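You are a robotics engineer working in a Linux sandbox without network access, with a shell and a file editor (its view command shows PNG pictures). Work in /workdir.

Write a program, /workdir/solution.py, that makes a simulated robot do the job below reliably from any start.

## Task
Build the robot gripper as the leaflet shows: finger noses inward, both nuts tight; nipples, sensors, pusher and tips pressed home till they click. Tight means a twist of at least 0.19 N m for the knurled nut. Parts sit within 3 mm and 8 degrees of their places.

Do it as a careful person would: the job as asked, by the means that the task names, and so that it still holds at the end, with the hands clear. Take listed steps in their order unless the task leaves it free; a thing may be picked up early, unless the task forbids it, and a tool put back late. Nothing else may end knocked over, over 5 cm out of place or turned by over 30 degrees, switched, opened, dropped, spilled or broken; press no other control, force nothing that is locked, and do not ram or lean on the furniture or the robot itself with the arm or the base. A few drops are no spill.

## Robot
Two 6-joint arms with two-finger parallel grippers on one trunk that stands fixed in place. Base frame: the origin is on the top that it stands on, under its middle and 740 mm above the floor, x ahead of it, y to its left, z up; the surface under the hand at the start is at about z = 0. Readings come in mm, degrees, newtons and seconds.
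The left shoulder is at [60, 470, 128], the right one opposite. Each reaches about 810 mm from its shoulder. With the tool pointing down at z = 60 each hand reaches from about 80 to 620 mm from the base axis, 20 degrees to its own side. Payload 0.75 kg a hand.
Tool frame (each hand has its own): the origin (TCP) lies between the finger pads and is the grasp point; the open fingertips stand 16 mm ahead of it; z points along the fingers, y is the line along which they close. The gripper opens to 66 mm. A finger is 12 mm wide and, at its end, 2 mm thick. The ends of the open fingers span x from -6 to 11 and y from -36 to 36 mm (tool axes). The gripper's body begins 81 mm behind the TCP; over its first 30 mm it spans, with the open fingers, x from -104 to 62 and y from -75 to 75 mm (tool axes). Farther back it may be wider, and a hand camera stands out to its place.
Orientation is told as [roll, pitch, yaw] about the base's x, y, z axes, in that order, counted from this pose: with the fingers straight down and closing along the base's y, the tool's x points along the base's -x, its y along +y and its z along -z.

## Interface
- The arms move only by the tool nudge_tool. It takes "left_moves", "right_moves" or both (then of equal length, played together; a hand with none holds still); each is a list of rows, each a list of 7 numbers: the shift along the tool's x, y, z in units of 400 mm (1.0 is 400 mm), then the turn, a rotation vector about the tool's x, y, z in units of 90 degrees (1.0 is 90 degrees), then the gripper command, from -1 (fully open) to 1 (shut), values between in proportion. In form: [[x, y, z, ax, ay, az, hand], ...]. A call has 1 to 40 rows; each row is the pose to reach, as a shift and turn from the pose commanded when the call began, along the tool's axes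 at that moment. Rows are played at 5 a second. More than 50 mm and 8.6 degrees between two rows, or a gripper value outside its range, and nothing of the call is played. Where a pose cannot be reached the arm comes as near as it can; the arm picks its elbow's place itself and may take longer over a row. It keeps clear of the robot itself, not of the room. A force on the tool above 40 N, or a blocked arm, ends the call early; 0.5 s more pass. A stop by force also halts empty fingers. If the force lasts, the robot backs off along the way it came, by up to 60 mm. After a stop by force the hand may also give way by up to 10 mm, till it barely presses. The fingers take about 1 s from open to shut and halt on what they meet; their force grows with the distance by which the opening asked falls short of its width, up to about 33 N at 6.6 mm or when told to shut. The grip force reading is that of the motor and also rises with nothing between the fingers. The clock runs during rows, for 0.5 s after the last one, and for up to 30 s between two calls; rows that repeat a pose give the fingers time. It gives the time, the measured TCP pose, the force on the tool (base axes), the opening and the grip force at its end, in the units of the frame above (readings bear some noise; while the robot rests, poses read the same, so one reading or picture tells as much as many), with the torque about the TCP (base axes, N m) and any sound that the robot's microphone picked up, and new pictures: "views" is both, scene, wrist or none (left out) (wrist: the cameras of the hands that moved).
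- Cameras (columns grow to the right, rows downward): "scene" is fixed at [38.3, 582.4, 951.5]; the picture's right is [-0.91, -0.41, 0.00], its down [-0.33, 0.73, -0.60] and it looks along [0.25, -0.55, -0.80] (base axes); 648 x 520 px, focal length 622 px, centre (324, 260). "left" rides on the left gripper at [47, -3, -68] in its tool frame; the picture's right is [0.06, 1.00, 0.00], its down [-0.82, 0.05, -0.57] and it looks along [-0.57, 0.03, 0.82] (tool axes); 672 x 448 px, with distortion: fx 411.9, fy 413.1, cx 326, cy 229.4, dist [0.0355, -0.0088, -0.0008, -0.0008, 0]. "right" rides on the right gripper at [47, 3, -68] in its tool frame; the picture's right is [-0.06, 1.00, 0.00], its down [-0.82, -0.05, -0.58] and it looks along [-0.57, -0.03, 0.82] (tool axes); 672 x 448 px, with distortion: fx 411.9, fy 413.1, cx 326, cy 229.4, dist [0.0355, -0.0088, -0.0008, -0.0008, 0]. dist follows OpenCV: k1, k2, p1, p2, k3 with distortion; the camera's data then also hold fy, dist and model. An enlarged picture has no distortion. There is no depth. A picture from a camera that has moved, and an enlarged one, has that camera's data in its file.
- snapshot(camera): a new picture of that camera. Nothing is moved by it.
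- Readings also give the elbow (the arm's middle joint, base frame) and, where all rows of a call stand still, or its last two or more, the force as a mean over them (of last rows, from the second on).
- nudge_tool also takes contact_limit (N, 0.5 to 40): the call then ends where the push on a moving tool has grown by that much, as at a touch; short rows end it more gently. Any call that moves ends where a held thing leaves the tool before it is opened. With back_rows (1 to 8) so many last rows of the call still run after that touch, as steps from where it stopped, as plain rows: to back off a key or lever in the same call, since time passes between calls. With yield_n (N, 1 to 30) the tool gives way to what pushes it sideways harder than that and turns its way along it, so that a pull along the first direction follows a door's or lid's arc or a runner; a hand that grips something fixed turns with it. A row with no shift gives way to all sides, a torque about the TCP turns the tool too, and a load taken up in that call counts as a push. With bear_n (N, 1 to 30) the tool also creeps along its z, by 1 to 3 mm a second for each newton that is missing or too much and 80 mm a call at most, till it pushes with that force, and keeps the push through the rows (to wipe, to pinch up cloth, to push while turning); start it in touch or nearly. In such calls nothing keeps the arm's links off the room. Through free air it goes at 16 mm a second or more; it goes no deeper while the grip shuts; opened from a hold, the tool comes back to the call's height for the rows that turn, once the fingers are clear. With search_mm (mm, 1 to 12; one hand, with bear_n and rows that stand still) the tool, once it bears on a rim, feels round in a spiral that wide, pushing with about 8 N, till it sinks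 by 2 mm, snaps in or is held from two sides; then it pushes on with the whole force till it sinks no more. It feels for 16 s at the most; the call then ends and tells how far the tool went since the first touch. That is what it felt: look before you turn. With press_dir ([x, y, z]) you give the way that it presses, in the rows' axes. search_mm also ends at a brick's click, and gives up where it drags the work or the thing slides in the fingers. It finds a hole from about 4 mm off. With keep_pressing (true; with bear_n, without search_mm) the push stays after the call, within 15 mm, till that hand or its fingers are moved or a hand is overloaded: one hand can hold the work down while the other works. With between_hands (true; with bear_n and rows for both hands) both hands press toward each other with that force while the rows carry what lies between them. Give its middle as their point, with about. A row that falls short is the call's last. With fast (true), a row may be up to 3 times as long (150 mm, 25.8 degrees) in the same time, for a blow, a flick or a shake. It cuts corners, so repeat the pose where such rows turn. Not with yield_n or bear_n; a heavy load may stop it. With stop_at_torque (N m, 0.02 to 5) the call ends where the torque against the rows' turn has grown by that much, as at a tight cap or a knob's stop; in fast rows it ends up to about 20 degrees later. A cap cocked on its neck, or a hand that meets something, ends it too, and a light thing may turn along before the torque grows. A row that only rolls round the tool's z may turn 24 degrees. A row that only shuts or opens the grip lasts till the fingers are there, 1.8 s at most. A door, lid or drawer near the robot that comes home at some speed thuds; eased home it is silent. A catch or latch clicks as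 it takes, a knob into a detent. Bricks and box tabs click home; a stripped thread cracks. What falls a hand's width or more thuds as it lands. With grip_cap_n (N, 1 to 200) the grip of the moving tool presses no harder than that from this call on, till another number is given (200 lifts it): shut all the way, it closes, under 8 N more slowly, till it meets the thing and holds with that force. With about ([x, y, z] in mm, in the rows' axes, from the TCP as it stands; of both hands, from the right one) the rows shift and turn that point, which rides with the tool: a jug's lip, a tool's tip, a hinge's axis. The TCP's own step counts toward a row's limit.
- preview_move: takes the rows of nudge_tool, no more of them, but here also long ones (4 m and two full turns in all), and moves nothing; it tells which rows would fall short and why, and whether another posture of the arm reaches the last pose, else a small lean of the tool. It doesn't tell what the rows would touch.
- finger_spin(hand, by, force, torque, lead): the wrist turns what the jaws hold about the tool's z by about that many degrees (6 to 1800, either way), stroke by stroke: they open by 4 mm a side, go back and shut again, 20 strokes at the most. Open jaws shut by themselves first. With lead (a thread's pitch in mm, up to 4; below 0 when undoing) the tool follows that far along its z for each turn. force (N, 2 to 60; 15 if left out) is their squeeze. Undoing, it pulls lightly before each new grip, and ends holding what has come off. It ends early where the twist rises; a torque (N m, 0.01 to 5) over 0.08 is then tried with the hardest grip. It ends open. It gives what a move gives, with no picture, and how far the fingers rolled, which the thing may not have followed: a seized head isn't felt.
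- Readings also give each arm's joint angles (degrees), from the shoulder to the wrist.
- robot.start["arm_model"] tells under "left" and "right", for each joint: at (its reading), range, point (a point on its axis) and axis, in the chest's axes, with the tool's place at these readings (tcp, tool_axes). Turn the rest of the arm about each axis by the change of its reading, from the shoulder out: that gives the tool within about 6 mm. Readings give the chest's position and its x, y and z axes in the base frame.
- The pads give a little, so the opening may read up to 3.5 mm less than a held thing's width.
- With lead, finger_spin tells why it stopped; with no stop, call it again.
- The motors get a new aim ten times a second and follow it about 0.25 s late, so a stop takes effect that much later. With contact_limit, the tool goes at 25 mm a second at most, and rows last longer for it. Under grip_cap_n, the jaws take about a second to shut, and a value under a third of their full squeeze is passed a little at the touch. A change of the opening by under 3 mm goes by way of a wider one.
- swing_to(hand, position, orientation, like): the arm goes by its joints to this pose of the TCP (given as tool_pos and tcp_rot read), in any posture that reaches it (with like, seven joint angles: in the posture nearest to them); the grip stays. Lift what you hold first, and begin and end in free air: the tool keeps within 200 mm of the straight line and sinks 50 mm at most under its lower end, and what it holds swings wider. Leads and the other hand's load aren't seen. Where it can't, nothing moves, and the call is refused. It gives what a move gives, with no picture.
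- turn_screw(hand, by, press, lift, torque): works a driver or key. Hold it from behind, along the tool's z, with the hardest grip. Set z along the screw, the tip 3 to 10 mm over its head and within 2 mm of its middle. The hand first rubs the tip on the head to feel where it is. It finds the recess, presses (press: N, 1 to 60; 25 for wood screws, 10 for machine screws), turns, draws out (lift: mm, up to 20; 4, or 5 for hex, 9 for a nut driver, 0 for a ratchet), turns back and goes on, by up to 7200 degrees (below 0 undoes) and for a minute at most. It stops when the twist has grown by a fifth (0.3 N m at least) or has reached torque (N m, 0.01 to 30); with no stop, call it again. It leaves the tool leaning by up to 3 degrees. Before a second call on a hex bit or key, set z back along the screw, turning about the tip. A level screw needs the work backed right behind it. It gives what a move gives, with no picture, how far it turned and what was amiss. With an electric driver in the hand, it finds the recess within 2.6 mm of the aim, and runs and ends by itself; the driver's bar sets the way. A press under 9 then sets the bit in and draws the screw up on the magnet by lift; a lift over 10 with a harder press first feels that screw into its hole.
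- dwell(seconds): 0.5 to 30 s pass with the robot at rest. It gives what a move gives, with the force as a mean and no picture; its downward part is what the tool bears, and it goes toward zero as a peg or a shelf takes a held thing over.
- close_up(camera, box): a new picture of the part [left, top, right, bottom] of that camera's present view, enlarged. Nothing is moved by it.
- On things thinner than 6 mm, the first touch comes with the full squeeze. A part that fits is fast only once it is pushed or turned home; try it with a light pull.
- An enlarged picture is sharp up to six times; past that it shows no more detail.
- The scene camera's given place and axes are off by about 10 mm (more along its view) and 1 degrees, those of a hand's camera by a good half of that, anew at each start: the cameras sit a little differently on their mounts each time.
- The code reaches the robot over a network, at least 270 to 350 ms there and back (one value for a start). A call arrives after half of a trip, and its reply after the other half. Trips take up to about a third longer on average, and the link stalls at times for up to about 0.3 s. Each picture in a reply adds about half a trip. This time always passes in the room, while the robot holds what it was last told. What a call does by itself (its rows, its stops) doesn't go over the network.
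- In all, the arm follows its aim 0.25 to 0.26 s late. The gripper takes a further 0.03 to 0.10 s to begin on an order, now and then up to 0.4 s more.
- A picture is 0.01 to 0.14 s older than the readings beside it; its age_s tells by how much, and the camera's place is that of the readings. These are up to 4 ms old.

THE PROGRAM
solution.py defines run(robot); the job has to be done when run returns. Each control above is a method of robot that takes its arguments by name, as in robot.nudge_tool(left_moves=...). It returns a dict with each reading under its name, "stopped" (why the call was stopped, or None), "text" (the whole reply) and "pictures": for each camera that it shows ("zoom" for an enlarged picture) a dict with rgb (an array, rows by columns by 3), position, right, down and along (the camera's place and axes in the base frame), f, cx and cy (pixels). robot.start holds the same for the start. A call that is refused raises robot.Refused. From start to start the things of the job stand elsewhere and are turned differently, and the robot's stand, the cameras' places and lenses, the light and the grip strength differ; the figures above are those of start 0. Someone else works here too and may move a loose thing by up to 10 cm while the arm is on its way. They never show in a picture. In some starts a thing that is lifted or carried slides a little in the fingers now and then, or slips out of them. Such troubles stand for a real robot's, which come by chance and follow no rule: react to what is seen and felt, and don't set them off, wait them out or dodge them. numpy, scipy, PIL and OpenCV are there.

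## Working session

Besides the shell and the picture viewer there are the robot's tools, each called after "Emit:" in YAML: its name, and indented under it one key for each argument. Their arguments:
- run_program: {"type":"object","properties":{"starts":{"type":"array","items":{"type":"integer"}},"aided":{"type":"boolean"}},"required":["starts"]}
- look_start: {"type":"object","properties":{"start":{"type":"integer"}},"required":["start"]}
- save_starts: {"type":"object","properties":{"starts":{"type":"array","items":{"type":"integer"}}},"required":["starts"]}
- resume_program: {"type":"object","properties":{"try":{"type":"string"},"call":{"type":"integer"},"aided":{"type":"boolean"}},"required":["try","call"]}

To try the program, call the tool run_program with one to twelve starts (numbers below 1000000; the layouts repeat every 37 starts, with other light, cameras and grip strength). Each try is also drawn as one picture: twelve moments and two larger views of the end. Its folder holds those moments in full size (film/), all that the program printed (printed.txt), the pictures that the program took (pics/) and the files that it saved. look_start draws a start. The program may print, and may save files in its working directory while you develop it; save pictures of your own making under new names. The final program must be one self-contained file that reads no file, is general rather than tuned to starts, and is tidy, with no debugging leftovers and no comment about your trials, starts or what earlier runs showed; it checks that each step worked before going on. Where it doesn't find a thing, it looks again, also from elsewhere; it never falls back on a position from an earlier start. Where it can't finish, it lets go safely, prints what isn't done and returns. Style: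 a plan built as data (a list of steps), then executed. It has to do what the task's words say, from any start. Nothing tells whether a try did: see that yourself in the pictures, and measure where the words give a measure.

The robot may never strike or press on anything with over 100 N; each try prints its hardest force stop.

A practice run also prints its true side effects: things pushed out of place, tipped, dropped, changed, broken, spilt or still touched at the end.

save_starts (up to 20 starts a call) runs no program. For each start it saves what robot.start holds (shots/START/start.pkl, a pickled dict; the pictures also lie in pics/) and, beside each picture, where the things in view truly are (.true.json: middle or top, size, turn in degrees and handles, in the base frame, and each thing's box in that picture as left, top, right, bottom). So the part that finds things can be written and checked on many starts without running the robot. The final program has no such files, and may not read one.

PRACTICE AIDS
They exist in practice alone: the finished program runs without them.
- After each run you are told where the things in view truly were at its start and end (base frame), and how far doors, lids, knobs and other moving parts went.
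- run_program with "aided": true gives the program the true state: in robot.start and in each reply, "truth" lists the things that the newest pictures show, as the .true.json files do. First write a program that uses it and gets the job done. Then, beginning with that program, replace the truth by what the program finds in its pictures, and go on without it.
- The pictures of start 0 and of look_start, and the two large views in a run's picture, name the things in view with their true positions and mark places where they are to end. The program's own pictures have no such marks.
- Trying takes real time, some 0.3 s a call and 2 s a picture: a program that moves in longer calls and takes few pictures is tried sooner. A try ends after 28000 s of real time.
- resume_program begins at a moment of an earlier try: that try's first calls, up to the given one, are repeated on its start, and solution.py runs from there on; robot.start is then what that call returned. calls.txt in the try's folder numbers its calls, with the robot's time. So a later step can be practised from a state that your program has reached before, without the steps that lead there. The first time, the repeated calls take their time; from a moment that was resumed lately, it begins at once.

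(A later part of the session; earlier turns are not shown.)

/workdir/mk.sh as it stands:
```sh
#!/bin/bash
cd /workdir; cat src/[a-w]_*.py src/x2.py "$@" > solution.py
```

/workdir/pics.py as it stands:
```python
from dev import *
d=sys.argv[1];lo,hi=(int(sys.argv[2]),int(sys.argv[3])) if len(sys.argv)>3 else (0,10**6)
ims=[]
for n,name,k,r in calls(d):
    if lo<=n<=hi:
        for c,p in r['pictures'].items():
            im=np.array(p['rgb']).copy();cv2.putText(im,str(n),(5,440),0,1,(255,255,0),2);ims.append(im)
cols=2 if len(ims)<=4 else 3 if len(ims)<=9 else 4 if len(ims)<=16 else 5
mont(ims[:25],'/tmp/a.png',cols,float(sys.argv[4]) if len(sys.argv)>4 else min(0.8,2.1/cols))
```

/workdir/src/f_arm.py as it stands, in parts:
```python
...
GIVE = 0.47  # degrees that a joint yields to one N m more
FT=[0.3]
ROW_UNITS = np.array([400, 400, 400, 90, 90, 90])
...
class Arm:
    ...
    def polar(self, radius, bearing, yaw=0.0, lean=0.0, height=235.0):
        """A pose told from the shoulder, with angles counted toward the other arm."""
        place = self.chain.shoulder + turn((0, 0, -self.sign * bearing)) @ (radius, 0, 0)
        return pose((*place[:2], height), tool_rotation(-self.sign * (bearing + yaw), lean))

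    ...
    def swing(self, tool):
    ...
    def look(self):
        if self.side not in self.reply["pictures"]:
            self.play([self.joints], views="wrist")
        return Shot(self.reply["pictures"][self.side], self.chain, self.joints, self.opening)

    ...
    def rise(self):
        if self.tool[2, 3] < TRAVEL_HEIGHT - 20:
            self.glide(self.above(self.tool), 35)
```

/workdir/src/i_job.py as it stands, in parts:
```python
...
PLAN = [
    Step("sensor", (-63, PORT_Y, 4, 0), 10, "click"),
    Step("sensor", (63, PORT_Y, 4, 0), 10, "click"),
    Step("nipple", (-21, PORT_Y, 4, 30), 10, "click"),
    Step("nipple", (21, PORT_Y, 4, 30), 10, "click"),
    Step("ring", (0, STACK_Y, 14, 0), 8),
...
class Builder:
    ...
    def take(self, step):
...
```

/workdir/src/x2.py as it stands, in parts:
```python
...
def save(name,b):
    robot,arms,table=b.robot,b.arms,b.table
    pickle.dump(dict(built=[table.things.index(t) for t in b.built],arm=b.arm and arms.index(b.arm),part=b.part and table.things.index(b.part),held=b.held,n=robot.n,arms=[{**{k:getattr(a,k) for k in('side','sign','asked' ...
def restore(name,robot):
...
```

```bash
cd /workdir && cat runs/029_start10/log.txt
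```

```text
101.4 [ 0.    0.    0.04 -0.05] [-0.52 -0.52  0.04  0.09]
102.5 [0.   0.   0.22 0.04] [-0.52 -0.52  0.26  0.03]
103.5 [ 0.    0.   -0.19  0.13] [-0.62 -0.72  0.07  0.35]
104.6 [0.   0.   0.46 0.33] [-0.92 -0.52  0.23 -0.11]
105.7 [ 0.    0.   -0.25 -0.44] [-0.92 -0.52  0.18  0.04]
106.7 [ 0.    0.   -0.22  0.01] [-0.92 -0.52 -0.03  0.16]
107.8 [ 0.    0.   -0.81 -0.08] [-0.92 -0.62 -0.25 -0.02]
108.9 [ 0.    0.   -0.44 -0.26] [-0.92 -0.52  0.02  0.12]
110.0 [ 0.    0.   -0.19 -0.11] [-0.92 -0.62 -0.07  0.01]
111.0 [0.   0.   0.14 0.36] [-0.92 -0.82  0.07  0.18]
112.1 [ 0.    0.   -0.04  0.48] [-0.92 -0.82  0.02  0.06]
113.1 [ 0.    0.   -0.23  0.12] [-0.92 -0.82 -0.11 -0.02]
114.3 [-0.22  1.    0.   -0.78] [-1.14 -0.12 -0.11  0.  ]
115.4 [-0.22  1.    0.   -0.78] [-1.46 -0.32 -0.11  0.02]
116.5 [-0.22  1.    0.   -0.78] [-1.69 -0.22 -0.11  0.05]
117.6 [-0.22  1.    0.   -0.78] [-1.91  0.18 -0.11 -0.13]
118.7 [-0.22  1.    0.   -0.78] [-2.13  0.18 -0.11 -0.21]
119.8 [-0.22  1.    0.   -0.78] [-2.26 -0.12 -0.11 -0.09]
120.9 [-0.22  1.    0.   -0.78] [-2.08 -0.42 -0.11  0.14]
121.9 [-0.22  1.    0.   -0.78] [-2.3   0.08 -0.11 -0.14]
123.0 [-0.22  1.    0.   -0.78] [-2.43  0.29 -0.11 -0.32]
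124.0 [-0.22  1.    0.   -0.78] [-2.25 -0.21 -0.11  0.  ]
```

```bash
cd /workdir && sed -i 's/^FT=\[0.3\]/FT=[0.7]/' src/f_arm.py
cat > /tmp/x.py <<'E'
def run(robot):
    b=restore('/workdir/runs/026_start10/s18.pkl',robot)
    for i,step in list(enumerate(PLAN))[18:]:
        save('s%d.pkl'%i,b)
        b.take(step)
    b.arm.rise();b.arm.swing(b.arm.polar(330,75,0,30,170));b.arm.look()
    b.robot.close_up(camera='right',box=[168,30,504,254])
E
./mk.sh /tmp/x.py
```

```text
(no output)
```

Emit:
resume_program:
  try: "026_start10"
  call: 633

```text
start 10: the program ran to its end; ended at 1309 s after 43 calls; force stops 0; side effects: none; picture: runs/030_start10/film.png
truly, at the start (base frame, mm): gripper flange middle [197.0, 44.0, 37.0], turned -12.0 degrees; dowel pin middle [343.0, -1.0, 15.0], turned -135.0 degrees; dowel pin middle [171.0, -109.0, 15.0], turned 28.0 degrees; orange cushion ring middle [425.0, -469.0, 5.0], turned -104.0 degrees; yellow housing middle [428.0, -71.0, 12.0], turned 87.0 degrees; piston middle [422.0, -341.0, 24.0], turned 30.0 degrees; blue guide plate middle [55.0, 291.0, 7.0], turned -159.0 degrees; jaw slide middle [376.0, -208.0, 18.0], turned 82.0 degrees; jaw slide middle [248.0, -355.0, 18.0], turned -116.0 degrees; black cover plate middle [277.0, 299.0, 5.0], turned -60.0 degrees; gripper finger middle [184.0, -313.0, 24.0], turned 93.0 degrees; gripper finger middle [165.0, -248.0, 24.0], turned 120.0 degrees; brass hose nipple middle [120.0, -57.0, 17.0], turned -111.0 degrees; brass hose nipple middle [364.0, -413.0, 17.0], turned 5.0 degrees; green sensor middle [76.0, -349.0, 18.0], turned -53.0 degrees; green sensor middle [526.0, -293.0, 18.0], turned 173.0 degrees
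truly, at the end (base frame, mm): gripper flange middle [196.0, 42.0, 37.0], turned -13.0 degrees; yellow housing middle [202.0, 63.0, 26.0], turned -13.0 degrees; piston middle [201.0, 64.0, 48.0], turned 89.0 degrees; blue guide plate middle [200.0, 64.0, 45.0], turned -13.0 degrees; black cover plate middle [201.0, 63.0, 56.0], turned -13.0 degrees; gripper finger middle [227.0, 57.0, 86.0], turned 167.0 degrees; gripper finger middle [173.0, 70.0, 86.0], turned -13.0 degrees; brass hose nipple middle [209.0, 6.0, 21.0], turned -13.0 degrees; brass hose nipple middle [168.0, 16.0, 21.0], turned -14.0 degrees; green sensor middle [250.0, -4.0, 22.0], turned -81.0 degrees; green sensor middle [127.0, 25.0, 22.0], turned -110.0 degrees; knurled nut middle [129.0, 81.0, 70.0], turned 17.0 degrees; knurled nut middle [273.0, 47.0, 70.0], turned 145.0 degrees; white pusher middle [201.0, 64.0, 72.0], turned 20.0 degrees; red finger tip middle [191.0, 111.0, 8.0], turned -94.0 degrees; red finger tip middle [180.0, 68.0, 113.0], turned -161.0 degrees
```

```bash
cd /workdir && cat runs/030_start10/log.txt | cut -c1-190; python3 pics.py 030 0 10000 0.5
```

```text
## 633 tip [ 375. -467.] right direct cost 3.0 joints [  1.   6. 125.   0.  49.  -1.] [77. 45. 40.  0. 95.  1.] 0.4
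  seen tip 0.78 [-0.9   0.55 -0.22  0.04 -0.03 -0.  ]
638 r at part t 1230.9 miss [-1.6 -0.3 -0.8] [0.4 0.5 0.1] F [0.6, 2.1, 1.8] open 30.1 0.2  
639 r shut t 1232.3 miss [-0.8 -0.5 -1.3] [0.3 0.2 0.1] F [2.1, 0.5, 4.2] open 14.9 30.0  
640 r lifted t 1234.3 miss [-0.6 -1.  -0.2] [0.5 0.  0.1] F [-0.9, 0.9, -4.3] open 14.9 30.0  
  held 0.86 74 [ 0.43 -0.06  0.11] [ 0.17 -0.13  0.  ]
  held 0.85 74 [0.04 0.01 0.12] [ 0.05  0.15 -0.  ]
  flange 0.96 20 [ 0.35 -0.11 -0.1 ] [ 0.    0.   -0.01]
  held 0.89 75 [-0.01 -0.    0.01] [-0.03 -0.03  0.  ]
  flange 0.97 17 [-0.64 -0.24 -0.35] [0.01 0.01 0.73]
645 r near t 1243.8 miss [ 1.1 -0.6 -3.9] [-0.8  0.4 -0.1] F [-0.7, -1.3, 0.7] open 14.9 29.9  
646 r near t 1245.1 miss [-0.3  0.6  0. ] [-0.4  0.9  0.5] F [-1.8, -1.6, 0.8] open 14.9 30.5  
647 r enter t 1246.3 miss [0.9 1.2 2. ] [-0.4  0.7  0. ] F [0.9, 5.7, 2.7] open 14.9 30.5  
648 r enter t 1247.6 miss [2.4 1.5 2.8] [-0.5  0.5 -0.6] F [2.1, 10.0, 7.9] open 14.9 29.8  
649 r down t 1249.1 miss [2.4 1.1 5.5] [-0.3  0.5 -0.6] F [1.8, 9.2, 4.0] open 14.9 30.0 stopped in row 2 (right hand): the force on the tool changed by as much as was asked; the commanded p
650 r pressed t 1251.2 miss [2.9 2.4 1. ] [ 1.6  0.1 -0.6] F [2.1, 10.4, 12.4] open 14.9 29.8  {'heard': 'snap'}
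  held 0.87 75 [-0.01 -0.04  0.03] [0.11 0.09 0.  ]
  seat error [ 3.53 -2.15  0.93  0.32 -1.44 -0.64]
651 r open t 1253.5 pos [184.8  72.  122.5]  F [-0.8, -5.3, -1.6] open 23.9 0.1  
652  left 0.33 [-2.31  2.12 -1.28  0.12 -0.6  -0.  ]
## 652 tip [  48. -310.] right direct cost 3.6 joints [ 94. -21. 155.   0.  46.   5.] [73. 46. 39.  0. 95. -4.] 0.2
  seen tip 0.86 [ 0.82 -0.1  -0.37 -0.    0.01  0.03]
657 r at part t 1265.9 miss [-0.1  0.2 -0.6] [ 0.1  0.1 -0.1] F [-1.4, 1.7, 3.0] open 29.8 0.1  
658 r shut t 1267.4 miss [ 0.1 -0.4 -1.5] [-0.1  0.1 -0.1] F [-0.3, 0.7, 3.7] open 14.9 30.0  
659 r lifted t 1269.3 miss [ 1.2 -0.8 -1. ] [-0.1 -0.1 -0.2] F [-0.5, -1.6, -5.2] open 14.9 29.8  
  held 0.88 74 [0.6  0.03 0.36] [-0.05  0.09 -0.  ]
  held 0.86 76 [ 0.02 -0.01  0.23] [0.05 0.22 0.  ]
  flange 0.91 19 [0.09 0.02 0.21] [ 0.    0.01 -0.03]
  held 0.85 74 [-0.06 -0.03  0.09] [ 0.12  0.02 -0.  ]
  flange 0.98 8 [ 0.15 -0.03  0.01] [-0. -0.  0.]
664 r near t 1279.5 miss [-0.3 -0.7 -1.5] [-0.5 -0.  -0. ] F [0.8, 4.5, 3.1] open 14.9 30.6  
665 r near t 1280.8 miss [-0.1  0.1 -0.3] [-0.4  0.1 -0. ] F [-0.7, -1.0, 1.0] open 14.9 30.1  
666 r enter t 1282.1 miss [-0.7  1.5  1.2] [-0.   0.3  0.1] F [2.6, 12.9, 7.7] open 14.9 29.7  
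667 r enter t 1283.4 miss [-0.3  1.8  5.1] [0.2 0.1 0.1] F [2.5, 13.0, 11.6] open 14.9 30.2  
668 r searched t 1294.5 miss [1.9 7.  2.1] [ 1.9 -0.7 -0.5] F [1.8, 8.6, 4.1] open 14.9 29.9 stopped in row 3 (right hand): it sank and bears again, or is held from two sides; the commanded 
    TEXT ["right joints allow a turn about the tool's z of: [170.0, -170.0]", 'the right tool went since the first touch: [1.9, 5.1, -6.0]', 'stopped in row 3 (right hand): it sank and bears
669 r down t 1296.1 miss [1.7 5.7 4.5] [ 1.6 -0.6 -0.5] F [-0.5, -2.0, -3.9] open 14.9 29.9  
670 r pressed t 1298.2 miss [ 2.3 11.5 -1.3] [ 4.4 -1.3 -0.4] F [3.3, 14.1, 9.0] open 14.9 30.0  
  held 0.28 74 [0.4  0.1  0.15] [ 0.05 -0.02  0.  ]
  seat error [-0.37 13.03 -1.59  4.62 -0.31 -0.45]
671 r open t 1300.4 pos [225.   74.1 120.3]  F [3.5, 10.7, 2.8] open 23.9 0.1  {'heard': 'thud'}
672  left 0.21 [-0.32 -0.12 -0.09  0.08 -0.15 -0.  ]
```

View /tmp/a.png

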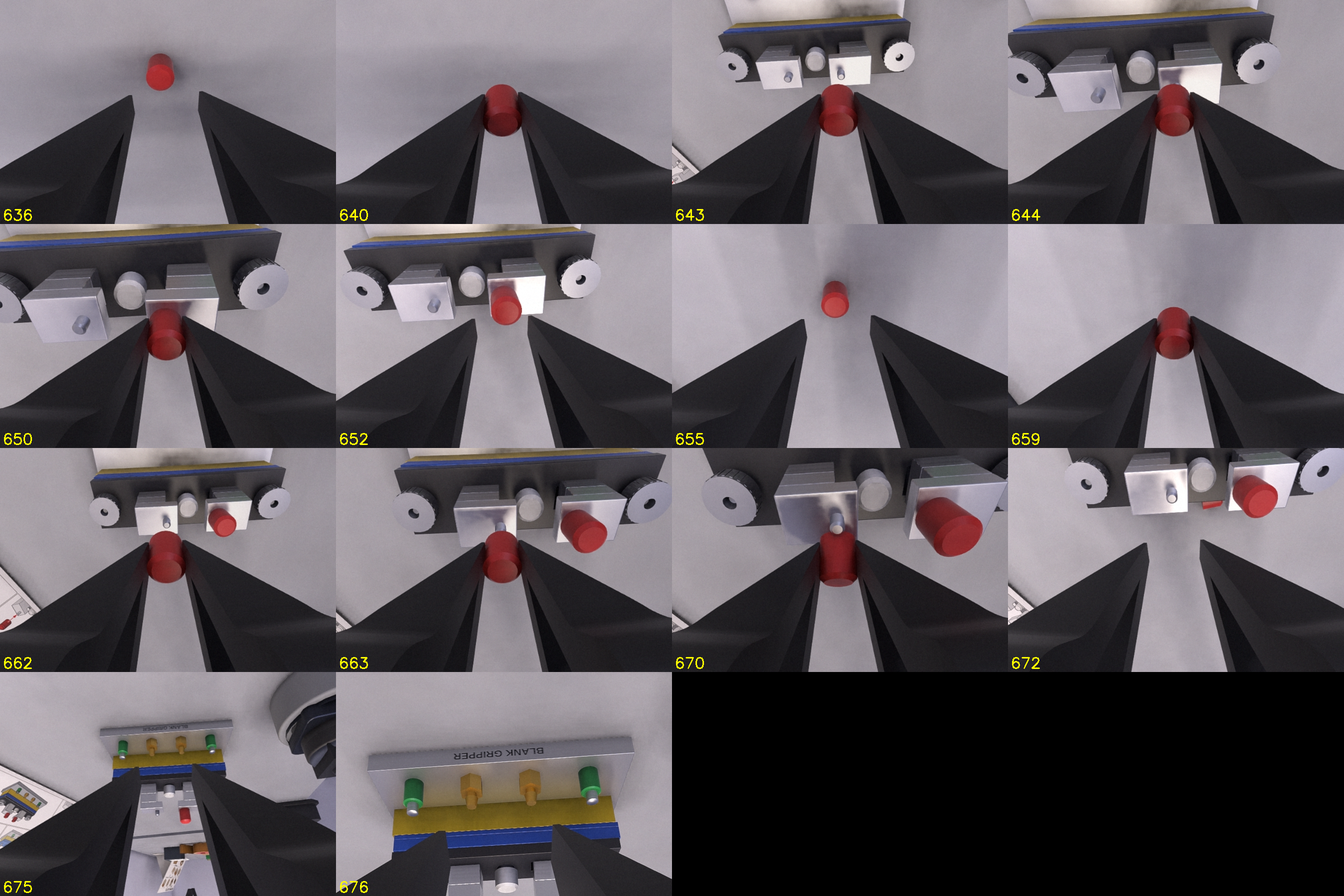

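```bash
cd /workdir && ls && wc -l src/* && cat src/a_geom.py src/b_parts.py
```

```text
an1.py
an10.py
an11.py
an12.py
an13.py
an14.py
an15.py
an16.py
an17.py
an18.py
an2.py
an3.py
an4.py
an5.py
an6.py
an7.py
an8.py
an9.py
dev.py
dry.py
mk.sh
mont.py
pics
pics.py
runs
sf2.py
shapefit.py
shots
solution.py
src
start0
sv.py
  230 src/a_geom.py
   75 src/b_parts.py
  228 src/c_view.py
  127 src/d_kin.py
  285 src/e_world.py
  177 src/f_arm.py
   21 src/g_survey.py
  147 src/h_plan.py
  242 src/i_job.py
   37 src/x2.py
 1569 total
"""Builds the robot gripper of the leaflet with two soft arms and their hand cameras.

Lengths are in mm and angles in degrees; poses are 4 x 4 matrices.
"""
import itertools
from dataclasses import dataclass, replace
from functools import cache, cached_property

import cv2
import numpy as np
from scipy.linalg import block_diag
from scipy.optimize import lsq_linear
from scipy.spatial import ConvexHull
from scipy.spatial.transform import Rotation

# ---------------------------------------------------------------- geometry

UP = np.array([0.0, 0.0, 1.0])
RAD = np.pi / 180


def turn(vector):
    """Rotation matrix of a rotation vector."""
    return cv2.Rodrigues(np.asarray(vector, float) * RAD)[0]


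def turn_vector(matrix):
    return Rotation.from_matrix(matrix[:3, :3]).as_rotvec(degrees=True)


def pose(position=(0, 0, 0), rotation=None):
    result = np.eye(4)
    result[:3, 3] = position
    if rotation is not None:
        result[:3, :3] = rotation
    return result


def flat_pose(x, y, z=0.0, yaw=0.0):
    return pose((x, y, z), turn((0, 0, yaw)))


def inverse(frame):
    return pose(-frame[:3, :3].T @ frame[:3, 3], frame[:3, :3].T)


def apply(frame, points):
    return np.asarray(points, float) @ frame[:3, :3].T + frame[:3, 3]


def shifted(frame, shift):
    return pose(frame[:3, 3] + shift, frame[:3, :3])


def nudged(frame, twist):
    """The frame after a shift and a turn along its own axes."""
    return frame @ pose(twist[:3], turn(twist[3:]))


def twist_between(first, second):
    step = inverse(first) @ second
    return np.r_[step[:3, 3], turn_vector(step)]


def carry(frame):
    """The matrix that tells a twist of the outer axes along the axes of this frame."""
    result = np.zeros((6, 6))
    result[:3, :3] = result[3:, 3:] = frame[:3, :3].T
    result[:3, 3:] = frame[:3, :3].T @ np.cross(frame[:3, 3], np.eye(3)) * RAD
    return result


def spread(*deviations):
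    """The covariance of independent errors."""
    return np.diag(np.square(np.array(deviations, float)))


def yaw_of(frame):
    return np.degrees(np.arctan2(frame[1, 0] - frame[0, 1], frame[0, 0] + frame[1, 1]))


def levelled(frame, height=0.0):
    return flat_pose(frame[0, 3], frame[1, 3], height, yaw_of(frame))


def lean_of(frame):
    return np.degrees(np.arccos(np.clip(frame[2, 2], -1, 1)))


def wrap(angle, period=360.0):
    return (angle + period / 2) % period - period / 2


def length(vectors):
    return np.linalg.norm(vectors, axis=-1)


def unit(vectors):
    return vectors / np.maximum(length(vectors), 1e-9)[..., None]


def turn_onto(first, second):
    """The smallest rotation that takes one direction to another."""
    axis = np.cross(first, second)
    if length(axis) < 1e-9:
        axis = np.cross(first, (0.6, 0.8, 0.01))
    return turn(unit(axis) * np.degrees(np.arccos(np.clip(np.dot(first, second), -1, 1))))


# ---------------------------------------------------------------- shapes

def polygon(radius, corners, x=0.0, y=0.0):
    angles = np.arange(corners) * 2 * np.pi / corners
    return np.c_[x + radius * np.cos(angles), y + radius * np.sin(angles)]


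def rectangle(size_x, size_y, x=0.0, y=0.0):
    return np.array([(1, 1), (-1, 1), (-1, -1), (1, -1)]) * (size_x / 2, size_y / 2) + (x, y)


def at_height(outline, z):
    return np.c_[outline, np.full(len(outline), float(z))]


class Shape:
    """Convex solids, and the edges of them that a camera can see."""

    FACES = 14

    def __init__(self):
        self.solids, self.lines, self.circles, self.cones = [], [], [], []
        self.planes = np.zeros((0, self.FACES, 4))
        self.corners = np.zeros((0, 3))
        self._creases = {}

    def solid(self, corners):
        planes = np.unique(ConvexHull(corners).equations.round(4), axis=0)
        self.planes = np.r_[self.planes, np.resize(planes, (1, self.FACES, 4))]
        self.solids.append(corners)
        self.corners = np.r_[self.corners, corners]
        self.middle = (self.corners.min(0) + self.corners.max(0)) / 2
        self.radius = length(self.corners - self.middle).max()
        return self

    def loop(self, outline, z):
        corners = at_height(outline, z)
        self.lines += zip(corners, np.roll(corners, 1, 0))
        return self

    def prism(self, outline, low, high, top=None):
        top = outline if top is None else top
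        self.lines += zip(at_height(outline, low), at_height(top, high))
        if top is outline:
            self.loop(outline, low)
        return self.loop(top, high).solid(np.r_[at_height(outline, low), at_height(top, high)])

    def lathe(self, profile, x=0.0, y=0.0):
        """A turned body, from its (radius, height) pairs."""
        self.circles += [(x, y, z, r) for r, z in profile]
        for (r0, z0), (r1, z1) in zip(profile, profile[1:]):
            if z1 > z0:
                self.cones.append((x, y, r0, z0, r1, z1))
                self.solid(np.r_[at_height(polygon(r0, 12, x, y), z0),
                                 at_height(polygon(r1, 12, x, y), z1)])
        return self

    def holes(self, radius, z, places):
        self.circles += [(x, y, z, radius) for x, y in places]
        return self

    def distances(self, points):
        """About how far each point (own frame) is from the shape; below zero inside it."""
        return (self.planes[..., :3] @ points.T + self.planes[..., 3:]).max(1).min(0)

    def hides(self, points, eye, grow=-0.12):
        """Which of the points this shape hides from the eye (both in its own frame)."""
        hidden = np.zeros(len(points), bool)
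        rays = unit(points - eye)
        near = length(np.cross(rays, self.middle - eye)) < self.radius + abs(grow) + 1
        if near.any():
            normals = self.planes[..., :3].reshape(-1, 3).astype(np.float32)
            offsets = (self.planes[..., 3].ravel() - grow).astype(np.float32)
            shape = (-1,) + self.planes.shape[:2]
            start = (points[near].astype(np.float32) @ normals.T + offsets).reshape(shape)
            slope = (normals @ eye.astype(np.float32) + offsets).reshape(shape) - start
            crossing = -start / np.where(abs(slope) < 1e-6, np.float32(1e-6), slope)
            inward = slope <= -1e-6
            enter = np.where(inward, crossing, 0).max(2).clip(0)
            leave = np.where(inward, 1, crossing).min(2).clip(None, 1)
            hidden[near] = (enter < leave).any(1)
        return hidden

    @staticmethod
    def _along(lines, spacing):
        rows = [np.zeros((0, 6))]
        for start, end in lines:
            count = int(round(length(end - start) / spacing))
            if count:
                share = (np.arange(count)[:, None] + 0.5) / count
                rows.append(np.c_[start + share * (end - start),
                                  np.tile(unit(end - start), (count, 1))])
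        return np.concatenate(rows)

    def creases(self, spacing):
        if spacing not in self._creases:
            rows = [self._along(self.lines, spacing)]
            for x, y, z, radius in self.circles:
                ring = polygon(1, max(6, int(2 * np.pi * radius / spacing)))
                rows.append(np.c_[at_height(ring * radius + (x, y), z),
                                  at_height(ring[:, ::-1] * (-1, 1), 0)])
            self._creases[spacing] = np.concatenate(rows)
        return self._creases[spacing]

    def edges(self, eye, spacing):
        """Points on the edges and outlines that show from the eye, and their directions."""
        spacing = 2 ** (round(2 * np.log2(spacing)) / 2)
        outlines = []
        for x, y, r0, z0, r1, z1 in self.cones:
            reach = np.hypot(eye[0] - x, eye[1] - y)
            radius = r0 + (r1 - r0) * (eye[2] - z0) / (z1 - z0)
            if abs(radius) < reach:
                for side in (-1, 1):
                    angle = np.arctan2(eye[1] - y, eye[0] - x) + side * np.arccos(radius / reach)
                    c, s = np.cos(angle), np.sin(angle)
                    outlines.append((np.array([x + r0 * c, y + r0 * s, z0]),
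                                     np.array([x + r1 * c, y + r1 * s, z1])))
        rows = np.r_[self.creases(spacing), self._along(outlines, spacing)]
        rows = rows[~self.hides(rows[:, :3], eye)]
        return rows[:, :3], rows[:, 3:]


# ---------------------------------------------------------------- the parts

STUD_X, DOWEL_X, SLIDE_X, STACK_Y, PORT_Y = 74, 42, 33, 22, -32
FLANGE_TOP, HOUSING_TOP, GUIDE_TOP, COVER_TOP, STUD_TOP = 14, 38, 52, 61, 74
FINGER_PIN_X = 12.3


def pair(x, y=0):
    return [(-x, y), (x, y)]


def flange_shape():
    shape = Shape().prism(rectangle(184, 100), 0.2, FLANGE_TOP - 0.2)
    shape.holes(4.15, FLANGE_TOP - 0.2, pair(21, PORT_Y) + pair(63, PORT_Y) + pair(DOWEL_X, STACK_Y))
    for x, y in pair(STUD_X, STACK_Y):
        shape.lathe([(2.9, FLANGE_TOP), (2.9, STUD_TOP - 1.2), (1.8, STUD_TOP)], x, y)
    return shape.lathe([(6, FLANGE_TOP), (6, 20.8), (4.9, 21.9)], 0, STACK_Y)


def plate_shape(height, bore, window=None):
    shape = Shape().prism(rectangle(172, 46), 0, height)
    shape.holes(3.55, height, pair(STUD_X)).holes(bore, height, [(0, 0)])
    if window is None:
        return shape.holes(4.4, height, pair(DOWEL_X))
    for x, y in pair(SLIDE_X):
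        shape.loop(rectangle(*window, x, y), height)
    return shape


def finger_shape():
    shape = Shape().prism(rectangle(24, 24), 0, 30.3).loop(rectangle(24, 24), 15.5)
    shape.prism(rectangle(32.7, 24, 4.35), 30.3, 39.9)
    return shape.lathe([(3, 40), (3, 47), (2, 48)], FINGER_PIN_X)


def leaflet_shape():
    shape = Shape()
    face = np.array([(0, -210, 0), (0, 210, 0), (130, 210, 282), (130, -210, 282)], float)
    shape.lines += zip(face, np.roll(face, 1, 0))
    return shape.solid(np.r_[face, face[:2] + (195, 0, 0)])


SHAPES = {
    "leaflet": leaflet_shape(),
    "trunk": Shape().lathe([(56, 0), (56, 40), (42, 40), (42, 100), (25, 100), (25, 600)]),
    "mount": Shape().prism(polygon(109, 16)[1::2], 0, 9).lathe([(68, 9), (68, 82), (55, 82), (55, 160)]),
    "flange": flange_shape(),
    "rack": Shape().prism(rectangle(111.7, 73.7), 0, 16).holes(
        4.1, 16, list(itertools.product((-38, 0, 38), (-19, 19)))),
    "housing": plate_shape(24, 15.9),
    "guide": plate_shape(14, 7.05, (39.7, 25.6)),
    "cover": plate_shape(8.7, 7.05, (26, 16.2)),
    "sensor": Shape().lathe([(4, 1), (4, 10), (7, 10), (7, 27), (6, 28), (4, 28), (4, 35), (3, 36)]),
    "nipple": Shape().lathe([(3.95, 1), (3.95, 10)]).prism(polygon(8.6, 6), 10, 22).lathe(
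        [(3.5, 22), (3.5, 26), (4.6, 26), (3.2, 33)]),
    "ring": Shape().lathe([(13, 0), (13, 10)]).holes(6.5, 10, [(0, 0)]),
    "pin": Shape().lathe([(4, 0.8), (4, 28.5), (2.55, 30)]),
    "piston": Shape().lathe([(15.5, 0.3), (15.5, 2.7), (15.5, 5.8), (15.5, 11), (6, 11), (6, 38.5),
                             (4.7, 39.9), (3, 39.9), (3, 47), (2, 48)]),
    "slide": Shape().prism(rectangle(38, 24), 0, 8.7).prism(rectangle(14.1, 14.1), 8.7, 34.4).prism(
        rectangle(14.1, 14.1), 34.4, 35.9, rectangle(11.1, 11.1)),
    "pusher": Shape().lathe([(9, 0), (9, 12.9), (7, 14.9)]),
    "nut": Shape().lathe([(7, 0), (7, 6), (13, 6), (13, 18)]).holes(3.25, 18, [(0, 0)]),
    "finger": finger_shape(),
    "tip": Shape().lathe([(8, 0), (8, 18.1), (6, 20.1)]),
}

SYMMETRY = {"flange": 360, "leaflet": 360, "finger": 360, "rack": 180, "housing": 180, "guide": 180,
            "cover": 180, "slide": 180, "nipple": 60}
LARGE = {"flange": 1, "rack": 1, "housing": 1, "guide": 1, "cover": 1}
SMALL = {"sensor": 2, "nipple": 2, "ring": 1, "pin": 2, "piston": 1, "slide": 2, "pusher": 1,
         "nut": 2, "finger": 2, "tip": 2}
TINTS = {"housing": (0.11, 1.0), "guide": (-0.4, -0.6), "nipple": (0.22, 0.7), "sensor": (-0.45, 0.3),
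         "ring": (0.5, 0.55), "tip": (0.9, 0.0)}
```

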